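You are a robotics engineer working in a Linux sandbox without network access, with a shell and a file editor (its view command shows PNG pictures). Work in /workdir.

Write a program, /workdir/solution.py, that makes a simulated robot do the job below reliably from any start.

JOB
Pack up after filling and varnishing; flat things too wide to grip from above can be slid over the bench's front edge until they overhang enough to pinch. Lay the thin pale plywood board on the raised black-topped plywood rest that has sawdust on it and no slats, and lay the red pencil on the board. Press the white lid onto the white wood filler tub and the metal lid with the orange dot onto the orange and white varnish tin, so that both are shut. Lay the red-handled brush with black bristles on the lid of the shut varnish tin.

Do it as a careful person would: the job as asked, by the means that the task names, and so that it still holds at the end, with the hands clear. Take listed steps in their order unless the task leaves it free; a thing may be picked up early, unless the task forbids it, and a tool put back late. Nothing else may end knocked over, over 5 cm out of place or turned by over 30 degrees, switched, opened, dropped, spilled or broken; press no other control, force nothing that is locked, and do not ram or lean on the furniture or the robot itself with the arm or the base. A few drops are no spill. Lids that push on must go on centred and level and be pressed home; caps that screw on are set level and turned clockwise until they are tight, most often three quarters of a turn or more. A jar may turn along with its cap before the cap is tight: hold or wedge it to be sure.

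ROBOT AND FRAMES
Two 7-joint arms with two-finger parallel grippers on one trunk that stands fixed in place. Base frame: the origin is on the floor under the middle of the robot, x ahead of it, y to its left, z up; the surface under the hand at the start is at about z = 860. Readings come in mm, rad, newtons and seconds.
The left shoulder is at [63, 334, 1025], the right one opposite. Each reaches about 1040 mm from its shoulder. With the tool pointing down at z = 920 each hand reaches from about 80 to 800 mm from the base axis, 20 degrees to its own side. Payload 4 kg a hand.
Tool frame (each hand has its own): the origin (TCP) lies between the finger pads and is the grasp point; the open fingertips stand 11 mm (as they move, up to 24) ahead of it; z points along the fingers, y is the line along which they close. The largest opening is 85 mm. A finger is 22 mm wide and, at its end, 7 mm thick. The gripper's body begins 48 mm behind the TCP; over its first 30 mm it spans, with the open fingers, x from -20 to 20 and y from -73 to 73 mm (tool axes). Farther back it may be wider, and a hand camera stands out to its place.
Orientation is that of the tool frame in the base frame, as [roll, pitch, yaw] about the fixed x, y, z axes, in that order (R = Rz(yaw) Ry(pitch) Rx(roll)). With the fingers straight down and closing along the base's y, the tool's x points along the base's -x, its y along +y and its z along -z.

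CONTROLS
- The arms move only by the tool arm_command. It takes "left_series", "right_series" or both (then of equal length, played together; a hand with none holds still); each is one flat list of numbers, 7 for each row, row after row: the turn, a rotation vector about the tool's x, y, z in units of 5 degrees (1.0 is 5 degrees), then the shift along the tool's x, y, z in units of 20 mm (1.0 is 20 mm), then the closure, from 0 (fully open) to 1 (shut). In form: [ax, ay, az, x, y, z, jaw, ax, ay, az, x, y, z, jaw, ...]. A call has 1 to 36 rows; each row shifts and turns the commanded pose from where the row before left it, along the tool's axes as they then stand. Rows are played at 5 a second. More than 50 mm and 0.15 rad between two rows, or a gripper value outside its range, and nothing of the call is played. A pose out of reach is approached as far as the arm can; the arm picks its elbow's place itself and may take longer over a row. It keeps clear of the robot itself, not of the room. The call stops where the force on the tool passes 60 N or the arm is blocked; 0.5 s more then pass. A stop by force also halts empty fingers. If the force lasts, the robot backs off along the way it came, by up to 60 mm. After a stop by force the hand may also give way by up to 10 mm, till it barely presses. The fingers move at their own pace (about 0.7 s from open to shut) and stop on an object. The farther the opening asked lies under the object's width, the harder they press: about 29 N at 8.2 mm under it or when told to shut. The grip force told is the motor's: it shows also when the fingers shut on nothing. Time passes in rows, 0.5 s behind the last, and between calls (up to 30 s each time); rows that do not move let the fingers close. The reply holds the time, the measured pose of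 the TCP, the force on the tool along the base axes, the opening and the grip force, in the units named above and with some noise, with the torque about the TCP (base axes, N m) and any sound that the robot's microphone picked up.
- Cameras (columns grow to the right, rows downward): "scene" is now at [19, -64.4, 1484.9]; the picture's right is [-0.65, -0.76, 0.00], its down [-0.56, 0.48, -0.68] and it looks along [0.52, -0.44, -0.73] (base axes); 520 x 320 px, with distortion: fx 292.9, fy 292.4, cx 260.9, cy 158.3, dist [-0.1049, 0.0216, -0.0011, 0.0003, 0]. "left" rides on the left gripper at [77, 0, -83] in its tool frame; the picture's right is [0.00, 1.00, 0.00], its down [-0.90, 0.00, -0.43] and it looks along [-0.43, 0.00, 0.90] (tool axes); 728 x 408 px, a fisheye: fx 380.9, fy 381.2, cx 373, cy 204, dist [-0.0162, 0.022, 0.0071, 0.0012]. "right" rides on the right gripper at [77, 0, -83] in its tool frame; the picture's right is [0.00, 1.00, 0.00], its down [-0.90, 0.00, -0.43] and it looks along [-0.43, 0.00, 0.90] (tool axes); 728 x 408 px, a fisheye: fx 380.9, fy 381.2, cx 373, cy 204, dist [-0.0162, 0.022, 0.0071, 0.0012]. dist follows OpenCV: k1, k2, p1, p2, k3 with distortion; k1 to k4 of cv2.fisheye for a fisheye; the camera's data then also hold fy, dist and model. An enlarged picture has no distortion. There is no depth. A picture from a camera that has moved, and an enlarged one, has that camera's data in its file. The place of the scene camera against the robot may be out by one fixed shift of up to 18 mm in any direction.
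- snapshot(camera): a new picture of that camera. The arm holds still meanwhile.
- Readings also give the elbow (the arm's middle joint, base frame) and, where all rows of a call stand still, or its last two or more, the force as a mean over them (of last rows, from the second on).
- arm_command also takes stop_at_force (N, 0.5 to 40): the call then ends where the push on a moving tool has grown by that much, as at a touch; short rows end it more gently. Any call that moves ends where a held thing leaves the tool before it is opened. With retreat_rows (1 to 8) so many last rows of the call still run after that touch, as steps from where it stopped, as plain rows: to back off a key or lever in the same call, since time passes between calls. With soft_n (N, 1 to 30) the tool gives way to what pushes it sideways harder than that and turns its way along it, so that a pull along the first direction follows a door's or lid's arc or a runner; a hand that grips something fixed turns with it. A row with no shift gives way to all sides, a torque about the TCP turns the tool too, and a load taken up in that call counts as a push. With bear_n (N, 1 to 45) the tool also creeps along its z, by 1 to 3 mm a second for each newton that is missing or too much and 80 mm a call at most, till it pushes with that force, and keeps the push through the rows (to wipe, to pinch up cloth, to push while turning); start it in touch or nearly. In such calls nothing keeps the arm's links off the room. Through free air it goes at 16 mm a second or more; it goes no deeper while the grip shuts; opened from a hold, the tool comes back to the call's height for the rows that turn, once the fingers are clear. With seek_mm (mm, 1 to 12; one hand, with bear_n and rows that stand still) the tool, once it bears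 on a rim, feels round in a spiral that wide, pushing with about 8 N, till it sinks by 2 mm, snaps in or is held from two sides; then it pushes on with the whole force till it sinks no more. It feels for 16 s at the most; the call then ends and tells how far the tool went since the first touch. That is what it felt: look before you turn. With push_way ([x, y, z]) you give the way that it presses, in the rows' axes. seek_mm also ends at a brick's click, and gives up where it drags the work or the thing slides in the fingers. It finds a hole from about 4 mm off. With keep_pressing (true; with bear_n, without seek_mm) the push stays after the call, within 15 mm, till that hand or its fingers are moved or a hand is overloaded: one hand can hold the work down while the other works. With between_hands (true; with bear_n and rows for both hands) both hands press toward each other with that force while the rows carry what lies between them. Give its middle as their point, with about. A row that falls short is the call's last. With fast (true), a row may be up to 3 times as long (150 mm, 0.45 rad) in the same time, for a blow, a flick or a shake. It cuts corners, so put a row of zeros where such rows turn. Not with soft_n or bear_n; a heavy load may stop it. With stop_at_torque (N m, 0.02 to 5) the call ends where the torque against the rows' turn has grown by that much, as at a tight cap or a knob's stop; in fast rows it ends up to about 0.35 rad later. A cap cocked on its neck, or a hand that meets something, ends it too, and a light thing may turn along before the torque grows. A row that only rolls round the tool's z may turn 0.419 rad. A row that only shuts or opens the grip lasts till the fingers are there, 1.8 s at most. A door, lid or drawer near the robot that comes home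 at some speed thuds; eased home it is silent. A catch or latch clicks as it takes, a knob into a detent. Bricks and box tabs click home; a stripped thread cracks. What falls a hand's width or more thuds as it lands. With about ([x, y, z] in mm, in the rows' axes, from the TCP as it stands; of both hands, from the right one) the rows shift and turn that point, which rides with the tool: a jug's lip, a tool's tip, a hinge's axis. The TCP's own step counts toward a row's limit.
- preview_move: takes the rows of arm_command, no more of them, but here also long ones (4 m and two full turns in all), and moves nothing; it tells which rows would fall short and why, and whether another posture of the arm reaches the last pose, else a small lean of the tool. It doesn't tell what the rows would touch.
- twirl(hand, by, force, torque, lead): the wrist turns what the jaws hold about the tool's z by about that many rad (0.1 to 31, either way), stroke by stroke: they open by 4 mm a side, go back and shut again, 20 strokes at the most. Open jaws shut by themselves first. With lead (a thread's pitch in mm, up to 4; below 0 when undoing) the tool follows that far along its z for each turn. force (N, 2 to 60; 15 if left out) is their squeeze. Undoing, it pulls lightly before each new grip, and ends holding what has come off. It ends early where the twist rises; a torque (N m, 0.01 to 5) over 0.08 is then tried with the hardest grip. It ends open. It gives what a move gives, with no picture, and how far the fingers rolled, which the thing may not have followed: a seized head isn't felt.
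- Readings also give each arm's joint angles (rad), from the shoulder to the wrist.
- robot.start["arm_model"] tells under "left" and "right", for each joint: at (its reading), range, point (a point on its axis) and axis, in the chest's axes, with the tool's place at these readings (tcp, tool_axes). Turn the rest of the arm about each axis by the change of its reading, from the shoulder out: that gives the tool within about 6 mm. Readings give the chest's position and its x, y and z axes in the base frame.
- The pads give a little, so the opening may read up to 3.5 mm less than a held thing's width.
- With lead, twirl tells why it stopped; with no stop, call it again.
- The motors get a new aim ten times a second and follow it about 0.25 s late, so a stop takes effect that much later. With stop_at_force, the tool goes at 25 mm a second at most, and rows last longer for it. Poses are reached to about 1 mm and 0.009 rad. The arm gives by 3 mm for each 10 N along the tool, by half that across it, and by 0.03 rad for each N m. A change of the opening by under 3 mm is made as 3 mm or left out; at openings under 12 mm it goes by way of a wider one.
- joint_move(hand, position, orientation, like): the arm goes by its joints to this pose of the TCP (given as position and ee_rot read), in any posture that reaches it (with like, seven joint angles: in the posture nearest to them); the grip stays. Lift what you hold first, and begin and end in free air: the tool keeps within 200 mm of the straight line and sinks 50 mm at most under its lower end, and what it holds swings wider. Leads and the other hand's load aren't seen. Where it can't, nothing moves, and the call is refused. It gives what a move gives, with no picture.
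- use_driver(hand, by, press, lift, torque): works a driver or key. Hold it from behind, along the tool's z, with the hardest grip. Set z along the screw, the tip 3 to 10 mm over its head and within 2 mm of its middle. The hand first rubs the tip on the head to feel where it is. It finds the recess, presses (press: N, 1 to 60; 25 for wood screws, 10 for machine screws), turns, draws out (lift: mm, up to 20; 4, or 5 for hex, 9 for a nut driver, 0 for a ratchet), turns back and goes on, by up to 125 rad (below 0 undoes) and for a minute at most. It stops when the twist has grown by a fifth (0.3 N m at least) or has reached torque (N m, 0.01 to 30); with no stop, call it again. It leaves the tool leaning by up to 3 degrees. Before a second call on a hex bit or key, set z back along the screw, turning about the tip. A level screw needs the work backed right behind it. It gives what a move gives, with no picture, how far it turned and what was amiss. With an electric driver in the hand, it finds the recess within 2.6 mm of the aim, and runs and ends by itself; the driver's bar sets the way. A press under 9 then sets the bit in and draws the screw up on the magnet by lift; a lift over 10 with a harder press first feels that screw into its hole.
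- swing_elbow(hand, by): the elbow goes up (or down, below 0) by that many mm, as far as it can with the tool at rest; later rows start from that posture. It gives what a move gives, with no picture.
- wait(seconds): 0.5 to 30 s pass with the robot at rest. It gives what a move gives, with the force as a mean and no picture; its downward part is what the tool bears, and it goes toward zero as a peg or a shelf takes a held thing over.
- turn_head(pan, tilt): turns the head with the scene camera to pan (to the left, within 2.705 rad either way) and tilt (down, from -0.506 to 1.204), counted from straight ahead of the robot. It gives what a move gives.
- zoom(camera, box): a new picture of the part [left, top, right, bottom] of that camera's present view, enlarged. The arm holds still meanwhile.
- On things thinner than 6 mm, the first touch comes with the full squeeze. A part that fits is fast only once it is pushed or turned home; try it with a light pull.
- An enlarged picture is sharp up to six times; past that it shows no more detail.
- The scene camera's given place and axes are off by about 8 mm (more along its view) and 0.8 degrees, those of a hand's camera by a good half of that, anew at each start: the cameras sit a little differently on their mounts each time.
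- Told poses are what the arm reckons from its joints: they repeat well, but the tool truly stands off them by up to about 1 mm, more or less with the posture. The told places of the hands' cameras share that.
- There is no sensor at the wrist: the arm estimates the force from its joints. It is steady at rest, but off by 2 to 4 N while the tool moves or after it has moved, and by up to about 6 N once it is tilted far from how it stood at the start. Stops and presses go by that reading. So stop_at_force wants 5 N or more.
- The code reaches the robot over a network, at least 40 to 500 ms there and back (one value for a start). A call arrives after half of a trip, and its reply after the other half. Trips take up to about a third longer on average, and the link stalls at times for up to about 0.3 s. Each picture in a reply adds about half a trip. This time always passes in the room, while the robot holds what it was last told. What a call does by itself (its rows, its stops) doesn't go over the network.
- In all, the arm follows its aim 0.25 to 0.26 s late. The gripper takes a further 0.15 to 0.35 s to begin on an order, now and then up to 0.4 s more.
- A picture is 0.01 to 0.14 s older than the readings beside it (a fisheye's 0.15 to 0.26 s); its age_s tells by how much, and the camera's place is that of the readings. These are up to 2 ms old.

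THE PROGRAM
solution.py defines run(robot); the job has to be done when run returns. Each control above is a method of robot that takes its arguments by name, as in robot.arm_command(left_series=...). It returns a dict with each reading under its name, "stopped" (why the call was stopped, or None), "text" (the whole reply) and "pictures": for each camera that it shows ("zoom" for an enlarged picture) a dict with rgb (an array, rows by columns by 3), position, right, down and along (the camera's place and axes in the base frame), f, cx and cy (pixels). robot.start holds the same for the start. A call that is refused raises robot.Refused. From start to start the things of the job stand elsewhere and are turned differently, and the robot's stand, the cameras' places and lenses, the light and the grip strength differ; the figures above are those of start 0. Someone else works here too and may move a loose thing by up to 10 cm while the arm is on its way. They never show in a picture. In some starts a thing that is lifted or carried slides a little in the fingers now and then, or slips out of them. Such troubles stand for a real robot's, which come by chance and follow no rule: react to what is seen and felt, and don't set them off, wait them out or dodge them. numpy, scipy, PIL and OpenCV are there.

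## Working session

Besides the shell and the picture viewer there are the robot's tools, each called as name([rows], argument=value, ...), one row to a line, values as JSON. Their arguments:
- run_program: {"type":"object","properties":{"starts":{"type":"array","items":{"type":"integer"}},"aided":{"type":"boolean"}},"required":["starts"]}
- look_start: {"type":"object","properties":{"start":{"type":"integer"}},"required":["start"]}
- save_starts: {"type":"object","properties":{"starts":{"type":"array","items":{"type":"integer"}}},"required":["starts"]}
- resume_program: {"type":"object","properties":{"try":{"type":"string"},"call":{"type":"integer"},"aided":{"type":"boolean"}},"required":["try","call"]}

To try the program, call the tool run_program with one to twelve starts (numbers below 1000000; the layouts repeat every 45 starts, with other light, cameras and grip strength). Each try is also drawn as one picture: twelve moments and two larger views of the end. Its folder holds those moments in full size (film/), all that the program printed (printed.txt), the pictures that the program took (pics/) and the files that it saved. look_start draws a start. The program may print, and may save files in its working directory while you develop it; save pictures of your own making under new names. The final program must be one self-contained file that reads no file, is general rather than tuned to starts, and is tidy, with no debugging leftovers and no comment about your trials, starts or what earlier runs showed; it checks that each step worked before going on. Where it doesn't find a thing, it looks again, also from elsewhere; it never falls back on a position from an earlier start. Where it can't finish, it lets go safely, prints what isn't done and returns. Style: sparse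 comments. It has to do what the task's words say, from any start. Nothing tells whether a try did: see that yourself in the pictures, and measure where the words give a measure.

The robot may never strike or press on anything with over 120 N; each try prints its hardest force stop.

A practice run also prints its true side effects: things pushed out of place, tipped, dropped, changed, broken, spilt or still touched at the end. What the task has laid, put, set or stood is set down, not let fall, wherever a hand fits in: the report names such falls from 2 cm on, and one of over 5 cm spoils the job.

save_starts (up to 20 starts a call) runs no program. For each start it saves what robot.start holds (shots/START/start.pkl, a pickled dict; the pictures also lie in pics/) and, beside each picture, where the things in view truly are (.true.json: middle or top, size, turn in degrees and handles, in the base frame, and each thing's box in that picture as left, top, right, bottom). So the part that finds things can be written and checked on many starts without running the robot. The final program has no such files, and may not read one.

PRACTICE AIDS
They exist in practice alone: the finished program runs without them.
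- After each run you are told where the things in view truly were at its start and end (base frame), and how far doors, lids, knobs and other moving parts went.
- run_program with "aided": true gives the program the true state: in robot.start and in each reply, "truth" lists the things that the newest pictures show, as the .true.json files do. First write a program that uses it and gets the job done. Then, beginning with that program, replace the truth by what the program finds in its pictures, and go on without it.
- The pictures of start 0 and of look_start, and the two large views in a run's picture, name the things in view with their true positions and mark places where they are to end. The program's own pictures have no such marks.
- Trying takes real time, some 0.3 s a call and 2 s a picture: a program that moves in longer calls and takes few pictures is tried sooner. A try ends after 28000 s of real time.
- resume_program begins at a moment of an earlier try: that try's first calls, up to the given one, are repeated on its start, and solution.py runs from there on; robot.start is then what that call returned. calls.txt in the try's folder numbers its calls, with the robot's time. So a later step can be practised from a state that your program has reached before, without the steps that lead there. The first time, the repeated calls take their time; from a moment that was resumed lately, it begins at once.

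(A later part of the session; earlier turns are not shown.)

run_program(starts=[241,242,243,244,245,246,247,248,249,250,251,252])

```text
start 241: the program ran to its end; ended at 852 s after 462 calls; force stops 0; side effects: none; picture: runs/031_start241/film.png
truly, at the start (base frame, mm): plywood shim middle [654.0, 112.0, 864.0], turned -90.0 degrees; left plywood rest top [560.0, 380.0, 970.0], turned -90.0 degrees; wood filler tub middle [736.0, -112.0, 917.0], turned 169.0 degrees; wood varnish tin middle [711.0, -245.0, 918.0], turned 13.0 degrees; glue brush middle [780.0, -433.0, 867.0], turned 65.0 degrees; lid middle [510.0, -220.0, 862.0], turned -90.0 degrees; pencil middle [613.0, -84.0, 864.0], turned -69.0 degrees; filler tub lid middle [510.0, -50.0, 865.0], turned -90.0 degrees; sanded pine slat middle [513.0, -602.0, 1000.0], turned -90.0 degrees; sanded pine slat middle [484.0, -602.0, 980.0], turned -90.0 degrees; rough cut pine slat middle [543.0, -608.0, 1020.0], turned -90.0 degrees; sanded pine slat middle [525.0, -606.0, 980.0], turned -90.0 degrees; alcohol bottle cap middle [760.0, 525.0, 1014.0], turned -55.0 degrees; rough cut pine slat middle [584.0, -604.0, 1020.0], turned -90.0 degrees; sanded pine slat middle [555.0, -611.0, 1000.0], turned -90.0 degrees; sanded pine slat middle [567.0, -602.0, 980.0], turned -90.0 degrees
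truly, at the end (base frame, mm): plywood shim middle [566.0, 374.0, 974.0], turned -58.0 degrees; left plywood rest top [560.0, 380.0, 970.0], turned -90.0 degrees; wood filler tub middle [737.0, -112.0, 917.0], turned 169.0 degrees; wood varnish tin middle [711.0, -245.0, 918.0], turned 13.0 degrees; glue brush middle [703.0, -245.0, 987.0], turned 13.0 degrees; lid middle [708.0, -245.0, 979.0], turned -93.0 degrees; pencil middle [563.0, 372.0, 983.0], turned 31.0 degrees
truly, parts that move: toolbox handle turns from 0 (shut) to 90 (open) degrees: -0 at the start, -0 to -0 on the way, -0 at the end; toolbox latch turns from 0 (shut) to 100 (open) degrees: 0 at the start, 0 to 0 on the way, 0 at the end; bar clamp jaw slides from -16 (shut) to 227 (open) mm: -0.6 at the start, -0.6 to -0.6 on the way, -0.6 at the end; bar clamp jaw slides from -10 (shut) to 230 (open) mm: -0.6 at the start, -0.6 to -0.6 on the way, -0.6 at the end; white spray bottle trigger turns from 0 (shut) to 22 (open) degrees: -0 at the start, -0 to -0 on the way, -0 at the end; blue spray bottle trigger turns from 0 (shut) to 22 (open) degrees: -0 at the start, -0 to -0 on the way, -0 at the end; bar clamp screw handle turns from -180 (shut) to 1440 (open) degrees: 0 at the start, 0 to 0 on the way, 0 at the end; bar clamp screw handle turns from -180 (shut) to 1440 (open) degrees: 0 at the start, 0 to 0 on the way, 0 at the end

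start 242: the program ran to its end; ended at 977 s after 421 calls; force stops 0; side effects: none; picture: runs/031_start242/film.png
truly, at the start (base frame, mm): plywood shim middle [654.0, 112.0, 864.0], turned -90.0 degrees; left plywood rest top [560.0, 380.0, 970.0], turned -90.0 degrees; wood filler tub middle [677.0, -48.0, 917.0], turned -130.0 degrees; wood varnish tin middle [846.0, -451.0, 918.0], turned -1.0 degrees; glue brush middle [596.0, -326.0, 867.0], turned 11.0 degrees; lid middle [510.0, -220.0, 862.0], turned -90.0 degrees; pencil middle [712.0, -155.0, 864.0], turned -1.0 degrees; alcohol bottle cap middle [760.0, 525.0, 1014.0], turned -55.0 degrees; toolbox latch middle [763.0, 643.0, 1009.0], turned to 0.0 degrees (shut 0.0, open 100.0); toolbox handle middle [767.0, 708.0, 1072.0], turned to -0.0 degrees (shut 0.0, open 90.0); toolbox lid middle [770.0, 750.0, 1049.0], turned to -0.0 degrees (shut 0.0, open 105.0); rubbing alcohol bottle middle [760.0, 525.0, 939.0], turned -55.0 degrees; black toolbox middle [770.0, 750.0, 927.0], turned -4.0 degrees; blue spray bottle trigger middle [875.0, 570.0, 1056.0], turned to -0.0 degrees (shut 0.0, open 22.0); filler tub lid middle [510.0, -50.0, 865.0], turned -90.0 degrees; blue spray bottle middle [844.0, 562.0, 976.0], turned -166.0 degrees
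truly, at the end (base frame, mm): plywood shim middle [563.0, 369.0, 974.0], turned -44.0 degrees; left plywood rest top [560.0, 380.0, 970.0], turned -90.0 degrees; wood filler tub middle [678.0, -49.0, 917.0], turned -130.0 degrees; wood varnish tin middle [846.0, -451.0, 918.0], turned -1.0 degrees; glue brush middle [840.0, -451.0, 988.0], turned 1.0 degrees; lid middle [846.0, -451.0, 979.0], turned -99.0 degrees; pencil middle [561.0, 366.0, 983.0], turned 45.0 degrees
truly, parts that move: toolbox latch turns from 0 (shut) to 100 (open) degrees: 0 at the start, 0 to 0 on the way, 0 at the end; toolbox handle turns from 0 (shut) to 90 (open) degrees: -0 at the start, -0 to -0 on the way, -0 at the end; toolbox lid turns from 0 (shut) to 105 (open) degrees: -0 at the start, -0 to -0 on the way, -0 at the end; blue spray bottle trigger turns from 0 (shut) to 22 (open) degrees: -0 at the start, -0 to -0 on the way, -0 at the end; bar clamp jaw slides from -16 (shut) to 227 (open) mm: -0.6 at the start, -0.6 to -0.6 on the way, -0.6 at the end; bar clamp jaw slides from -10 (shut) to 230 (open) mm: -0.6 at the start, -0.6 to -0.6 on the way, -0.6 at the end; white spray bottle trigger turns from 0 (shut) to 22 (open) degrees: -0 at the start, -0 to -0 on the way, -0 at the end; bar clamp screw handle turns from -180 (shut) to 1440 (open) degrees: 0 at the start, 0 to 0 on the way, 0 at the end

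start 243: the program ran to its end; ended at 729 s after 428 calls; force stops 0; side effects: none; picture: runs/031_start243/film.png
truly, at the start (base frame, mm): plywood shim middle [654.0, 62.0, 864.0], turned -90.0 degrees; left plywood rest top [560.0, 330.0, 970.0], turned -90.0 degrees; wood filler tub middle [720.0, -65.0, 917.0], turned 85.0 degrees; wood varnish tin middle [880.0, -335.0, 918.0], turned -145.0 degrees; glue brush middle [825.0, -206.0, 867.0], turned 174.0 degrees; lid middle [510.0, -270.0, 862.0], turned -90.0 degrees; pencil middle [640.0, -110.0, 864.0], turned -90.0 degrees; filler tub lid middle [510.0, -100.0, 865.0], turned -90.0 degrees; spare clamp pad middle [675.0, 187.0, 974.0], turned -65.0 degrees; sanded pine slat middle [484.0, -652.0, 980.0], turned -90.0 degrees; sanded pine slat middle [513.0, -652.0, 1000.0], turned -90.0 degrees; rough cut pine slat middle [543.0, -658.0, 1020.0], turned -90.0 degrees
truly, at the end (base frame, mm): plywood shim middle [564.0, 322.0, 974.0], turned -59.0 degrees; left plywood rest top [560.0, 330.0, 970.0], turned -90.0 degrees; wood filler tub middle [722.0, -65.0, 917.0], turned 85.0 degrees; wood varnish tin middle [880.0, -335.0, 918.0], turned -145.0 degrees; glue brush middle [882.0, -337.0, 987.0], turned -176.0 degrees; lid middle [877.0, -337.0, 979.0], turned -76.0 degrees; pencil middle [573.0, 326.0, 983.0], turned -149.0 degrees
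truly, parts that move: bar clamp jaw slides from -16 (shut) to 227 (open) mm: -0.6 at the start, -0.6 to -0.6 on the way, -0.6 at the end; bar clamp jaw slides from -10 (shut) to 230 (open) mm: -0.6 at the start, -0.6 to -0.6 on the way, -0.6 at the end; toolbox latch turns from 0 (shut) to 100 (open) degrees: 0 at the start, 0 to 0 on the way, 0 at the end; blue spray bottle trigger turns from 0 (shut) to 22 (open) degrees: -0 at the start, -0 to -0 on the way, -0 at the end; bar clamp screw handle turns from -180 (shut) to 1440 (open) degrees: 0 at the start, 0 to 0 on the way, 0 at the end; toolbox handle turns from 0 (shut) to 90 (open) degrees: -0 at the start, -0 to -0 on the way, -0 at the end; toolbox lid turns from 0 (shut) to 105 (open) degrees: -0 at the start, -0 to -0 on the way, -0 at the end; white spray bottle trigger turns from 0 (shut) to 22 (open) degrees: -0 at the start, -0 to -0 on the way, -0 at the end

start 244: the program ran to its end; ended at 756 s after 447 calls; force stops 0; side effects: none; picture: runs/031_start244/film.png
truly, at the start (base frame, mm): plywood shim middle [654.0, 62.0, 864.0], turned -90.0 degrees; left plywood rest top [560.0, 330.0, 970.0], turned -90.0 degrees; wood filler tub middle [732.0, -80.0, 917.0], turned 6.0 degrees; wood varnish tin middle [722.0, -360.0, 918.0], turned 78.0 degrees; glue brush middle [864.0, -230.0, 867.0], turned -85.0 degrees; lid middle [510.0, -270.0, 862.0], turned -90.0 degrees; pencil middle [588.0, -159.0, 864.0], turned 95.0 degrees; filler tub lid middle [510.0, -100.0, 865.0], turned -90.0 degrees; spare clamp pad middle [675.0, 187.0, 974.0], turned -65.0 degrees
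truly, at the end (base frame, mm): plywood shim middle [565.0, 324.0, 974.0], turned -57.0 degrees; left plywood rest top [560.0, 330.0, 970.0], turned -90.0 degrees; wood filler tub middle [733.0, -80.0, 917.0], turned 6.0 degrees; wood varnish tin middle [722.0, -360.0, 918.0], turned 78.0 degrees; glue brush middle [712.0, -357.0, 987.0], turned -5.0 degrees; lid middle [720.0, -359.0, 979.0], turned -107.0 degrees; pencil middle [550.0, 315.0, 983.0], turned -148.0 degrees
truly, parts that move: bar clamp jaw slides from -16 (shut) to 227 (open) mm: -0.6 at the start, -0.6 to -0.6 on the way, -0.6 at the end; bar clamp jaw slides from -10 (shut) to 230 (open) mm: -0.6 at the start, -0.6 to -0.6 on the way, -0.6 at the end; toolbox latch turns from 0 (shut) to 100 (open) degrees: 0 at the start, 0 to 0 on the way, 0 at the end; white spray bottle trigger turns from 0 (shut) to 22 (open) degrees: -0 at the start, -0 to -0 on the way, -0 at the end; toolbox handle turns from 0 (shut) to 90 (open) degrees: -0 at the start, -0 to -0 on the way, -0 at the end; toolbox lid turns from 0 (shut) to 105 (open) degrees: -0 at the start, -0 to -0 on the way, -0 at the end; bar clamp screw handle turns from -180 (shut) to 1440 (open) degrees: 0 at the start, 0 to 0 on the way, 0 at the end; bar clamp screw handle turns from -180 (shut) to 1440 (open) degrees: 0 at the start, 0 to 0 on the way, 0 at the end

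start 245: the program ran to its end; ended at 844 s after 438 calls; force stops 0; side effects: none; picture: runs/031_start245/film.png
truly, at the start (base frame, mm): plywood shim middle [604.0, 12.0, 864.0], turned -90.0 degrees; left plywood rest top [510.0, 280.0, 970.0], turned -90.0 degrees; wood filler tub middle [743.0, -201.0, 917.0], turned -139.0 degrees; wood varnish tin middle [791.0, -552.0, 918.0], turned 113.0 degrees; glue brush middle [632.0, -389.0, 867.0], turned 166.0 degrees; lid middle [460.0, -320.0, 862.0], turned -90.0 degrees; pencil middle [604.0, -238.0, 864.0], turned 132.0 degrees; alcohol bottle cap middle [710.0, 425.0, 1014.0], turned -55.0 degrees; toolbox latch middle [713.0, 543.0, 1009.0], turned to 0.0 degrees (shut 0.0, open 100.0); sanded pine slat middle [464.0, -702.0, 1000.0], turned -90.0 degrees; toolbox handle middle [717.0, 608.0, 1072.0], turned to -0.0 degrees (shut 0.0, open 90.0); rough cut pine slat middle [493.0, -708.0, 1020.0], turned -90.0 degrees; sanded pine slat middle [434.0, -702.0, 980.0], turned -90.0 degrees; rough cut pine slat middle [535.0, -704.0, 1020.0], turned -90.0 degrees; sanded pine slat middle [476.0, -705.0, 980.0], turned -90.0 degrees; sanded pine slat middle [505.0, -711.0, 1000.0], turned -90.0 degrees
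truly, at the end (base frame, mm): plywood shim middle [510.0, 273.0, 974.0], turned -57.0 degrees; left plywood rest top [510.0, 280.0, 970.0], turned -90.0 degrees; wood filler tub middle [744.0, -201.0, 917.0], turned -139.0 degrees; wood varnish tin middle [791.0, -552.0, 918.0], turned 113.0 degrees; glue brush middle [793.0, -553.0, 987.0], turned 156.0 degrees; lid middle [789.0, -552.0, 979.0], turned -99.0 degrees; pencil middle [497.0, 263.0, 983.0], turned -147.0 degrees; sanded pine slat middle [434.0, -702.0, 980.0], turned -90.0 degrees; sanded pine slat middle [464.0, -702.0, 1000.0], turned -90.0 degrees; rough cut pine slat middle [493.0, -708.0, 1020.0], turned -90.0 degrees; sanded pine slat middle [476.0, -705.0, 980.0], turned -90.0 degrees
truly, parts that move: toolbox latch turns from 0 (shut) to 100 (open) degrees: 0 at the start, 0 to 0 on the way, 0 at the end; toolbox handle turns from 0 (shut) to 90 (open) degrees: -0 at the start, -0 to -0 on the way, -0 at the end; toolbox lid turns from 0 (shut) to 105 (open) degrees: -0 at the start, -0 to -0 on the way, -0 at the end; bar clamp jaw slides from -16 (shut) to 227 (open) mm: -0.6 at the start, -0.6 to -0.6 on the way, -0.6 at the end; bar clamp jaw slides from -10 (shut) to 230 (open) mm: -0.6 at the start, -0.6 to -0.6 on the way, -0.6 at the end; bar clamp screw handle turns from -180 (shut) to 1440 (open) degrees: 0 at the start, 0 to 0 on the way, 0 at the end; white spray bottle trigger turns from 0 (shut) to 22 (open) degrees: -0 at the start, -0 to -0 on the way, -0 at the end; bar clamp screw handle turns from -180 (shut) to 1440 (open) degrees: 0 at the start, 0 to 0 on the way, 0 at the end

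start 246: the program ran to its end; ended at 826 s after 474 calls; force stops 0; side effects: shelf small paint tin was pushed out of place; picture: runs/031_start246/film.png
truly, at the start (base frame, mm): plywood shim middle [554.0, 62.0, 864.0], turned -90.0 degrees; left plywood rest top [460.0, 330.0, 970.0], turned -90.0 degrees; wood filler tub middle [698.0, -123.0, 917.0], turned 172.0 degrees; wood varnish tin middle [702.0, -258.0, 918.0], turned 141.0 degrees; glue brush middle [540.0, -300.0, 867.0], turned -90.0 degrees; lid middle [410.0, -270.0, 862.0], turned -90.0 degrees; pencil middle [474.0, -207.0, 864.0], turned 91.0 degrees; spare clamp pad middle [575.0, 187.0, 974.0], turned -65.0 degrees; rough cut pine slat middle [443.0, -658.0, 1020.0], turned -90.0 degrees; sanded pine slat middle [413.0, -652.0, 1000.0], turned -90.0 degrees; rough cut pine slat middle [484.0, -654.0, 1020.0], turned -90.0 degrees; sanded pine slat middle [455.0, -661.0, 1000.0], turned -90.0 degrees; rough cut pine slat middle [526.0, -654.0, 1020.0], turned -90.0 degrees; sanded pine slat middle [384.0, -652.0, 980.0], turned -90.0 degrees; sanded pine slat middle [467.0, -652.0, 980.0], turned -90.0 degrees; sanded pine slat middle [425.0, -656.0, 980.0], turned -90.0 degrees
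truly, at the end (base frame, mm): plywood shim middle [465.0, 324.0, 974.0], turned -59.0 degrees; left plywood rest top [460.0, 330.0, 970.0], turned -90.0 degrees; wood filler tub middle [699.0, -123.0, 917.0], turned 173.0 degrees; wood varnish tin middle [805.0, -260.0, 918.0], turned 140.0 degrees; glue brush middle [796.0, -261.0, 987.0], turned -21.0 degrees; lid middle [803.0, -263.0, 979.0], turned -77.0 degrees; pencil middle [461.0, 321.0, 983.0], turned 31.0 degrees; sanded pine slat middle [384.0, -652.0, 980.0], turned -90.0 degrees; sanded pine slat middle [413.0, -652.0, 1000.0], turned -90.0 degrees; rough cut pine slat middle [443.0, -658.0, 1020.0], turned -90.0 degrees; sanded pine slat middle [425.0, -656.0, 980.0], turned -90.0 degrees; sanded pine slat middle [455.0, -661.0, 1000.0], turned -90.0 degrees; rough cut pine slat middle [484.0, -654.0, 1020.0], turned -90.0 degrees; sanded pine slat middle [467.0, -652.0, 980.0], turned -90.0 degrees
truly, parts that move: white spray bottle trigger turns from 0 (shut) to 22 (open) degrees: -0 at the start, -0 to -0 on the way, -0 at the end; toolbox latch turns from 0 (shut) to 100 (open) degrees: 0 at the start, 0 to 0 on the way, 0 at the end; blue spray bottle trigger turns from 0 (shut) to 22 (open) degrees: -0 at the start, -0 to -0 on the way, -0 at the end; toolbox handle turns from 0 (shut) to 90 (open) degrees: -0 at the start, -0 to -0 on the way, -0 at the end; bar clamp screw handle turns from -180 (shut) to 1440 (open) degrees: 0 at the start, 0 to 0 on the way, 0 at the end; toolbox lid turns from 0 (shut) to 105 (open) degrees: -0 at the start, -0 to -0 on the way, -0 at the end; bar clamp jaw slides from -16 (shut) to 227 (open) mm: -0.6 at the start, -0.6 to -0.6 on the way, -0.6 at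 the end; bar clamp jaw slides from -10 (shut) to 230 (open) mm: -0.6 at the start, -0.6 to -0.6 on the way, -0.6 at the end

start 247: the program ran to its end; ended at 1214 s after 661 calls; force stops 0; side effects: none; picture: runs/031_start247/film.png
truly, at the start (base frame, mm): plywood shim middle [504.0, 162.0, 864.0], turned -90.0 degrees; left plywood rest top [410.0, 430.0, 970.0], turned -90.0 degrees; wood filler tub middle [642.0, -29.0, 917.0], turned 133.0 degrees; wood varnish tin middle [696.0, -324.0, 918.0], turned -15.0 degrees; glue brush middle [557.0, -336.0, 867.0], turned 87.0 degrees; lid middle [360.0, -170.0, 862.0], turned -90.0 degrees; pencil middle [465.0, -157.0, 864.0], turned -125.0 degrees; spare clamp pad middle [525.0, 288.0, 974.0], turned -65.0 degrees; filler tub lid middle [360.0, 0.0, 865.0], turned -90.0 degrees; rough cut pine slat middle [435.0, -554.0, 1020.0], turned -90.0 degrees; rough cut pine slat middle [393.0, -558.0, 1020.0], turned -90.0 degrees; sanded pine slat middle [364.0, -552.0, 1000.0], turned -90.0 degrees; rough cut pine slat middle [476.0, -554.0, 1020.0], turned -90.0 degrees; sanded pine slat middle [405.0, -561.0, 1000.0], turned -90.0 degrees; sanded pine slat middle [417.0, -552.0, 980.0], turned -90.0 degrees; sanded pine slat middle [376.0, -555.0, 980.0], turned -90.0 degrees
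truly, at the end (base frame, mm): plywood shim middle [409.0, 431.0, 974.0], turned -60.0 degrees; left plywood rest top [410.0, 430.0, 970.0], turned -90.0 degrees; wood filler tub middle [643.0, -29.0, 917.0], turned 133.0 degrees; wood varnish tin middle [696.0, -324.0, 918.0], turned -15.0 degrees; glue brush middle [551.0, -337.0, 867.0], turned 90.0 degrees; lid middle [692.0, -325.0, 979.0], turned -89.0 degrees; pencil middle [414.0, 433.0, 983.0], turned -150.0 degrees; sanded pine slat middle [334.0, -552.0, 980.0], turned -90.0 degrees; sanded pine slat middle [364.0, -552.0, 1000.0], turned -90.0 degrees; rough cut pine slat middle [393.0, -558.0, 1020.0], turned -90.0 degrees; sanded pine slat middle [376.0, -555.0, 980.0], turned -90.0 degrees; sanded pine slat middle [405.0, -561.0, 1000.0], turned -90.0 degrees; rough cut pine slat middle [435.0, -554.0, 1020.0], turned -90.0 degrees; sanded pine slat middle [417.0, -552.0, 980.0], turned -90.0 degrees; sanded pine slat middle [447.0, -562.0, 1000.0], turned -90.0 degrees; rough cut pine slat middle [476.0, -554.0, 1020.0], turned -90.0 degrees
truly, parts that move: bar clamp jaw slides from -16 (shut) to 227 (open) mm: -0.6 at the start, -0.6 to -0.6 on the way, -0.6 at the end; blue spray bottle trigger turns from 0 (shut) to 22 (open) degrees: -0 at the start, -0 to -0 on the way, -0 at the end; bar clamp screw handle turns from -180 (shut) to 1440 (open) degrees: 0 at the start, 0 to 0 on the way, 0 at the end; toolbox handle turns from 0 (shut) to 90 (open) degrees: -0 at the start, -0 to -0 on the way, -0 at the end; toolbox latch turns from 0 (shut) to 100 (open) degrees: 0 at the start, 0 to 0 on the way, 0 at the end; toolbox lid turns from 0 (shut) to 105 (open) degrees: -0 at the start, -0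 to -0 on the way, -0 at the end; bar clamp jaw slides from -10 (shut) to 230 (open) mm: -0.6 at the start, -0.6 to -0.6 on the way, -0.6 at the end
Not done: lay the brush on the tin (the brush is not between the fingers).

start 248: the program ran to its end; ended at 950 s after 432 calls; force stops 0; side effects: none; picture: runs/031_start248/film.png
truly, at the start (base frame, mm): plywood shim middle [654.0, 112.0, 864.0], turned -90.0 degrees; left plywood rest top [560.0, 380.0, 970.0], turned -90.0 degrees; wood filler tub middle [783.0, -141.0, 917.0], turned -98.0 degrees; wood varnish tin middle [869.0, -317.0, 918.0], turned 168.0 degrees; glue brush middle [590.0, -338.0, 867.0], turned -171.0 degrees; lid middle [510.0, -220.0, 862.0], turned -90.0 degrees; pencil middle [694.0, -129.0, 864.0], turned -93.0 degrees; spare clamp pad middle [675.0, 237.0, 974.0], turned -65.0 degrees; filler tub lid middle [510.0, -50.0, 865.0], turned -90.0 degrees; white pail middle [780.0, 278.0, 903.0], turned -90.0 degrees
truly, at the end (base frame, mm): plywood shim middle [565.0, 379.0, 974.0], turned -58.0 degrees; left plywood rest top [560.0, 380.0, 970.0], turned -90.0 degrees; wood filler tub middle [784.0, -141.0, 917.0], turned -98.0 degrees; wood varnish tin middle [869.0, -317.0, 918.0], turned 168.0 degrees; glue brush middle [875.0, -316.0, 987.0], turned 180.0 degrees; lid middle [866.0, -315.0, 979.0], turned -103.0 degrees; pencil middle [561.0, 377.0, 983.0], turned 31.0 degrees
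truly, parts that move: toolbox latch turns from 0 (shut) to 100 (open) degrees: 0 at the start, 0 to 0 on the way, 0 at the end; toolbox handle turns from 0 (shut) to 90 (open) degrees: -0 at the start, -0 to -0 on the way, -0 at the end; blue spray bottle trigger turns from 0 (shut) to 22 (open) degrees: -0 at the start, -0 to -0 on the way, -0 at the end; white spray bottle trigger turns from 0 (shut) to 22 (open) degrees: -0 at the start, -0 to -0 on the way, -0 at the end; bar clamp jaw slides from -16 (shut) to 227 (open) mm: -0.6 at the start, -0.6 to -0.6 on the way, -0.6 at the end; bar clamp jaw slides from -10 (shut) to 230 (open) mm: -0.6 at the start, -0.6 to -0.6 on the way, -0.6 at the end; toolbox lid turns from 0 (shut) to 105 (open) degrees: -0 at the start, -0 to -0 on the way, -0 at the end; bar clamp screw handle turns from -180 (shut) to 1440 (open) degrees: 0 at the start, 0 to 0 on the way, 0 at the end

start 249: the program ran to its end; ended at 977 s after 452 calls; force stops 0; side effects: none; picture: runs/031_start249/film.png
truly, at the start (base frame, mm): plywood shim middle [554.0, 112.0, 864.0], turned -90.0 degrees; left plywood rest top [460.0, 380.0, 970.0], turned -90.0 degrees; wood filler tub middle [695.0, -62.0, 917.0], turned -75.0 degrees; wood varnish tin middle [688.0, -266.0, 918.0], turned 49.0 degrees; glue brush middle [488.0, -134.0, 867.0], turned 177.0 degrees; lid middle [410.0, -220.0, 862.0], turned -90.0 degrees; pencil middle [550.0, -29.0, 864.0], turned -34.0 degrees; spare clamp pad middle [575.0, 238.0, 974.0], turned -65.0 degrees; filler tub lid middle [410.0, -50.0, 865.0], turned -90.0 degrees; sanded pine slat middle [414.0, -602.0, 1000.0], turned -90.0 degrees; rough cut pine slat middle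 [443.0, -608.0, 1020.0], turned -90.0 degrees; rough cut pine slat middle [485.0, -604.0, 1020.0], turned -90.0 degrees; sanded pine slat middle [384.0, -602.0, 980.0], turned -90.0 degrees; sanded pine slat middle [455.0, -611.0, 1000.0], turned -90.0 degrees; sanded pine slat middle [426.0, -605.0, 980.0], turned -90.0 degrees; sanded pine slat middle [467.0, -602.0, 980.0], turned -90.0 degrees
truly, at the end (base frame, mm): plywood shim middle [459.0, 371.0, 974.0], turned -60.0 degrees; left plywood rest top [460.0, 380.0, 970.0], turned -90.0 degrees; wood filler tub middle [695.0, -62.0, 917.0], turned -75.0 degrees; wood varnish tin middle [688.0, -266.0, 918.0], turned 49.0 degrees; glue brush middle [691.0, -266.0, 987.0], turned -170.0 degrees; lid middle [687.0, -267.0, 979.0], turned -89.0 degrees; pencil middle [456.0, 370.0, 983.0], turned 30.0 degrees; sanded pine slat middle [384.0, -602.0, 980.0], turned -90.0 degrees; sanded pine slat middle [414.0, -602.0, 1000.0], turned -90.0 degrees; rough cut pine slat middle [443.0, -608.0, 1020.0], turned -90.0 degrees; sanded pine slat middle [426.0, -605.0, 980.0], turned -90.0 degrees; sanded pine slat middle [455.0, -611.0, 1000.0], turned -90.0 degrees; rough cut pine slat middle [485.0, -604.0, 1020.0], turned -90.0 degrees
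truly, parts that move: toolbox latch turns from 0 (shut) to 100 (open) degrees: 0 at the start, 0 to 0 on the way, 0 at the end; toolbox handle turns from 0 (shut) to 90 (open) degrees: -0 at the start, -0 to -0 on the way, -0 at the end; toolbox lid turns from 0 (shut) to 105 (open) degrees: -0 at the start, -0 to -0 on the way, -0 at the end; bar clamp jaw slides from -16 (shut) to 227 (open) mm: -0.6 at the start, -0.6 to -0.6 on the way, -0.6 at the end; blue spray bottle trigger turns from 0 (shut) to 22 (open) degrees: -0 at the start, -0 to -0 on the way, -0 at the end; bar clamp screw handle turns from -180 (shut) to 1440 (open) degrees: 0 at the start, 0 to 0 on the way, 0 at the end; bar clamp screw handle turns from -180 (shut) to 1440 (open) degrees: 0 at the start, 0 to 0 on the way, 0 at the end; bar clamp jaw slides from -10 (shut) to 230 (open) mm: -0.6 at the start, -0.6 to -0.6 on the way, -0.6 at the end

start 250: the program ran to its end; ended at 821 s after 479 calls; force stops 0; side effects: none; picture: runs/031_start250/film.png
truly, at the start (base frame, mm): plywood shim middle [554.0, 112.0, 864.0], turned -90.0 degrees; left plywood rest top [460.0, 380.0, 970.0], turned -90.0 degrees; wood filler tub middle [631.0, -67.0, 917.0], turned -77.0 degrees; wood varnish tin middle [651.0, -393.0, 918.0], turned -9.0 degrees; glue brush middle [501.0, -226.0, 867.0], turned 81.0 degrees; lid middle [410.0, -220.0, 862.0], turned -90.0 degrees; pencil middle [610.0, 21.0, 864.0], turned -180.0 degrees; filler tub lid middle [410.0, -50.0, 865.0], turned -90.0 degrees; spare clamp pad middle [575.0, 238.0, 974.0], turned -65.0 degrees; sanded pine slat middle [414.0, -602.0, 1000.0], turned -90.0 degrees; rough cut pine slat middle [443.0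, -608.0, 1020.0], turned -90.0 degrees; rough cut pine slat middle [485.0, -604.0, 1020.0], turned -90.0 degrees; sanded pine slat middle [384.0, -602.0, 980.0], turned -90.0 degrees; sanded pine slat middle [426.0, -605.0, 980.0], turned -90.0 degrees; sanded pine slat middle [467.0, -602.0, 980.0], turned -90.0 degrees; sanded pine slat middle [455.0, -611.0, 1000.0], turned -90.0 degrees
truly, at the end (base frame, mm): plywood shim middle [463.0, 372.0, 974.0], turned -59.0 degrees; left plywood rest top [460.0, 380.0, 970.0], turned -90.0 degrees; wood filler tub middle [633.0, -68.0, 917.0], turned -77.0 degrees; wood varnish tin middle [651.0, -393.0, 918.0], turned -9.0 degrees; glue brush middle [648.0, -396.0, 987.0], turned 111.0 degrees; lid middle [648.0, -393.0, 979.0], turned -114.0 degrees; pencil middle [465.0, 372.0, 983.0], turned -149.0 degrees; sanded pine slat middle [384.0, -602.0, 980.0], turned -90.0 degrees; sanded pine slat middle [414.0, -602.0, 1000.0], turned -90.0 degrees; rough cut pine slat middle [443.0, -608.0, 1020.0], turned -90.0 degrees; sanded pine slat middle [426.0, -605.0, 980.0], turned -90.0 degrees; sanded pine slat middle [455.0, -611.0, 1000.0], turned -90.0 degrees; rough cut pine slat middle [485.0, -604.0, 1020.0], turned -90.0 degrees
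truly, parts that move: toolbox latch turns from 0 (shut) to 100 (open) degrees: 0 at the start, 0 to 0 on the way, 0 at the end; toolbox handle turns from 0 (shut) to 90 (open) degrees: -0 at the start, -0 to -0 on the way, -0 at the end; toolbox lid turns from 0 (shut) to 105 (open) degrees: -0 at the start, -0 to -0 on the way, -0 at the end; bar clamp jaw slides from -16 (shut) to 227 (open) mm: -0.6 at the start, -0.6 to -0.6 on the way, -0.6 at the end; bar clamp jaw slides from -10 (shut) to 230 (open) mm: -0.6 at the start, -0.6 to -0.6 on the way, -0.6 at the end; bar clamp screw handle turns from -180 (shut) to 1440 (open) degrees: 0 at the start, 0 to 0 on the way, 0 at the end; bar clamp screw handle turns from -180 (shut) to 1440 (open) degrees: 0 at the start, 0 to 0 on the way, 0 at the end; bar clamp screw handle turns from -180 (shut) to 1440 (open) degrees: 0 at the start, 0 to 0 on the way, 0 at the end

start 251: the program did not end by itself; ended at 138 s after 84 calls; force stops 0; side effects: none; picture: runs/031_start251/film.png
truly, at the start (base frame, mm): plywood shim middle [604.0, 62.0, 864.0], turned -90.0 degrees; left plywood rest top [510.0, 330.0, 970.0], turned -90.0 degrees; wood filler tub middle [700.0, -119.0, 917.0], turned 122.0 degrees; wood varnish tin middle [798.0, -315.0, 918.0], turned -147.0 degrees; glue brush middle [611.0, -335.0, 867.0], turned 90.0 degrees; lid middle [460.0, -270.0, 862.0], turned -90.0 degrees; pencil middle [566.0, -115.0, 864.0], turned 81.0 degrees; filler tub lid middle [460.0, -100.0, 865.0], turned -90.0 degrees; spare clamp pad middle [625.0, 187.0, 974.0], turned -65.0 degrees; sanded pine slat middle [463.0, -652.0, 1000.0], turned -90.0 degrees; sanded pine slat middle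 [434.0, -652.0, 980.0], turned -90.0 degrees; rough cut pine slat middle [493.0, -658.0, 1020.0], turned -90.0 degrees; sanded pine slat middle [475.0, -656.0, 980.0], turned -90.0 degrees; rough cut pine slat middle [534.0, -654.0, 1020.0], turned -90.0 degrees; sanded pine slat middle [505.0, -661.0, 1000.0], turned -90.0 degrees; sanded pine slat middle [517.0, -652.0, 980.0], turned -90.0 degrees
truly, at the end (base frame, mm): plywood shim middle [604.0, 62.0, 864.0], turned -90.0 degrees; left plywood rest top [510.0, 330.0, 970.0], turned -90.0 degrees; wood filler tub middle [700.0, -119.0, 917.0], turned 122.0 degrees; wood varnish tin middle [798.0, -315.0, 918.0], turned -147.0 degrees; glue brush middle [611.0, -335.0, 867.0], turned 90.0 degrees; lid middle [460.0, -270.0, 862.0], turned -90.0 degrees; pencil middle [566.0, -115.0, 864.0], turned 81.0 degrees; vacuum nozzle middle [930.0, -155.0, 887.0], turned -90.0 degrees; rough cut pine slat middle [576.0, -654.0, 1020.0], turned -90.0 degrees; sanded pine slat middle [600.0, -655.0, 980.0], turned -90.0 degrees; steel lacing needle middle [729.0, -618.0, 863.0], turned 90.0 degrees; vacuum hose middle [1040.0, -145.0, 917.0]; sanded pine slat middle [588.0, -665.0, 1000.0], turned -90.0 degrees; rough cut pine slat middle [534.0, -654.0, 1020.0], turned -90.0 degrees; sanded pine slat middle [558.0, -653.0, 980.0], turned -90.0 degrees; sanded pine slat middle [546.0, -662.0, 1000.0], turned -90.0 degrees
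truly, parts that move: toolbox latch turns from 0 (shut) to 100 (open) degrees: 0 at the start, 0 to 0 on the way, 0 at the end; toolbox handle turns from 0 (shut) to 90 (open) degrees: -0 at the start, -0 to -0 on the way, -0 at the end; toolbox lid turns from 0 (shut) to 105 (open) degrees: -0 at the start, -0 to -0 on the way, -0 at the end; bar clamp jaw slides from -16 (shut) to 227 (open) mm: -0.6 at the start, -0.6 to -0.6 on the way, -0.6 at the end

start 252: the program ran to its end; ended at 1024 s after 532 calls; force stops 0; side effects: none; picture: runs/031_start252/film.png
truly, at the start (base frame, mm): plywood shim middle [554.0, 62.0, 864.0], turned -90.0 degrees; left plywood rest top [460.0, 330.0, 970.0], turned -90.0 degrees; wood filler tub middle [609.0, -114.0, 917.0], turned 88.0 degrees; wood varnish tin middle [738.0, -217.0, 918.0], turned -83.0 degrees; glue brush middle [566.0, -346.0, 867.0], turned -90.0 degrees; lid middle [410.0, -270.0, 862.0], turned -90.0 degrees; pencil middle [540.0, -110.0, 864.0], turned -90.0 degrees; spare clamp pad middle [575.0, 187.0, 974.0], turned -65.0 degrees; filler tub lid middle [410.0, -100.0, 865.0], turned -90.0 degrees; sanded pine slat middle [413.0, -652.0, 1000.0], turned -90.0 degrees; rough cut pine slat middle [443.0, -658.0, 1020.0], turned -90.0 degrees; sanded pine slat middle [384.0, -652.0, 980.0], turned -90.0 degrees; rough cut pine slat middle [484.0, -654.0, 1020.0], turned -90.0 degrees; sanded pine slat middle [425.0, -656.0, 980.0], turned -90.0 degrees; sanded pine slat middle [455.0, -661.0, 1000.0], turned -90.0 degrees; sanded pine slat middle [467.0, -652.0, 980.0], turned -90.0 degrees
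truly, at the end (base frame, mm): plywood shim middle [470.0, 318.0, 974.0], turned -76.0 degrees; left plywood rest top [460.0, 330.0, 970.0], turned -90.0 degrees; wood filler tub middle [610.0, -114.0, 917.0], turned 88.0 degrees; wood varnish tin middle [738.0, -217.0, 918.0], turned -83.0 degrees; glue brush middle [729.0, -212.0, 987.0], turned -23.0 degrees; lid middle [734.0, -216.0, 979.0], turned -56.0 degrees; pencil middle [478.0, 319.0, 983.0], turned -166.0 degrees; sanded pine slat middle [384.0, -652.0, 980.0], turned -90.0 degrees; sanded pine slat middle [413.0, -652.0, 1000.0], turned -90.0 degrees; rough cut pine slat middle [443.0, -658.0, 1020.0], turned -90.0 degrees; sanded pine slat middle [425.0, -656.0, 980.0], turned -90.0 degrees; sanded pine slat middle [455.0, -661.0, 1000.0], turned -90.0 degrees; rough cut pine slat middle [484.0, -654.0, 1020.0], turned -90.0 degrees; sanded pine slat middle [467.0, -652.0, 980.0], turned -90.0 degrees
truly, parts that move: toolbox latch turns from 0 (shut) to 100 (open) degrees: 0 at the start, 0 to 0 on the way, 0 at the end; white spray bottle trigger turns from 0 (shut) to 22 (open) degrees: -0 at the start, -0 to -0 on the way, -0 at the end; blue spray bottle trigger turns from 0 (shut) to 22 (open) degrees: -0 at the start, -0 to -0 on the way, -0 at the end; toolbox handle turns from 0 (shut) to 90 (open) degrees: -0 at the start, -0 to -0 on the way, -0 at the end; toolbox lid turns from 0 (shut) to 105 (open) degrees: -0 at the start, -0 to -0 on the way, -0 at the end; bar clamp jaw slides from -16 (shut) to 227 (open) mm: -0.6 at the start, -0.6 to -0.6 on the way, -0.6 at the end; bar clamp jaw slides from -10 (shut) to 230 (open) mm: -0.6 at the start, -0.6 to -0.6 on the way, -0.6 at the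 end; bar clamp screw handle turns from -180 (shut) to 1440 (open) degrees: 0 at the start, 0 to 0 on the way, 0 at the end
```

```bash
cd /workdir; for n in 251 246 247; do echo == $n; ls runs/031_start$n; cat runs/031_start$n/printed.txt | tail -20; tail -12 runs/031_start$n/calls.txt | tr '\n' ';'; echo; done; ls -la --time-style=full-iso runs/ | grep 031; df -h /workdir /tmp | cat; free -g; nproc
```

```text
== 251
calls.txt
film
film.png
pics
printed.txt
solution.py
73 123.7 s preview_move;74 123.8 s zoom;75 127.0 s joint_move;76 129.1 s joint_move;77 129.3 s preview_move;78 129.5 s zoom;79 133.4 s joint_move;80 133.6 s preview_move;81 133.8 s zoom;82 136.9 s joint_move;83 137.1 s preview_move;84 137.3 s zoom;
== 246
calls.txt
film
film.png
pics
printed.txt
solution.py
458 814.8 s preview_move;459 816.3 s arm_command;460 816.4 s zoom;461 816.7 s zoom;462 816.9 s zoom;463 817.9 s joint_move;464 818.0 s preview_move;465 818.0 s zoom;466 818.2 s zoom;467 821.5 s joint_move;468 823.9 s joint_move;469 826.2 s joint_move;
== 247
calls.txt
film
film.png
pics
printed.txt
solution.py
Not done: lay the brush on the tin (the brush is not between the fingers).
648 1191.9 s zoom;649 1193.9 s arm_command;650 1196.3 s arm_command;651 1197.3 s arm_command;652 1197.7 s zoom;653 1200.2 s arm_command;654 1202.0 s arm_command;655 1203.8 s arm_command;656 1206.4 s joint_move;657 1208.9 s joint_move;658 1211.3 s joint_move;659 1213.9 s joint_move;
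drwxr-xr-x   4 agent agent 4096 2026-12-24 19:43:44.726414929 +0000 031_start241
drwxr-xr-x   4 agent agent 4096 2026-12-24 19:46:20.090420607 +0000 031_start242
drwxr-xr-x   4 agent agent 4096 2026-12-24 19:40:57.406408814 +0000 031_start243
drwxr-xr-x   4 agent agent 4096 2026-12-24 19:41:02.262408991 +0000 031_start244
drwxr-xr-x   4 agent agent 4096 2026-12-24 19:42:14.246411622 +0000 031_start245
drwxr-xr-x   4 agent agent 4096 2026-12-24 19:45:05.314417874 +0000 031_start246
drwxr-xr-x   4 agent agent 4096 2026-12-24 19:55:30.886440739 +0000 031_start247
drwxr-xr-x   4 agent agent 4096 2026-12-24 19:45:21.878418480 +0000 031_start248
drwxr-xr-x   4 agent agent 4096 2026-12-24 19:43:13.742413797 +0000 031_start249
drwxr-xr-x   4 agent agent 4096 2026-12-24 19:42:30.447294191 +0000 031_start250
drwxr-xr-x   4 agent agent 4096 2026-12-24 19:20:54.410364845 +0000 031_start251
drwxr-xr-x   4 agent agent 4096 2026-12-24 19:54:26.962438402 +0000 031_start252
Filesystem      Size  Used Avail Use% Mounted on
/dev/vda        252G   11G   71G  14% /
/dev/vda        252G   11G   71G  14% /
               total        used        free      shared  buff/cache   available
Mem:               3           0           3           0           0           3
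Swap:              0           0           0
2
```

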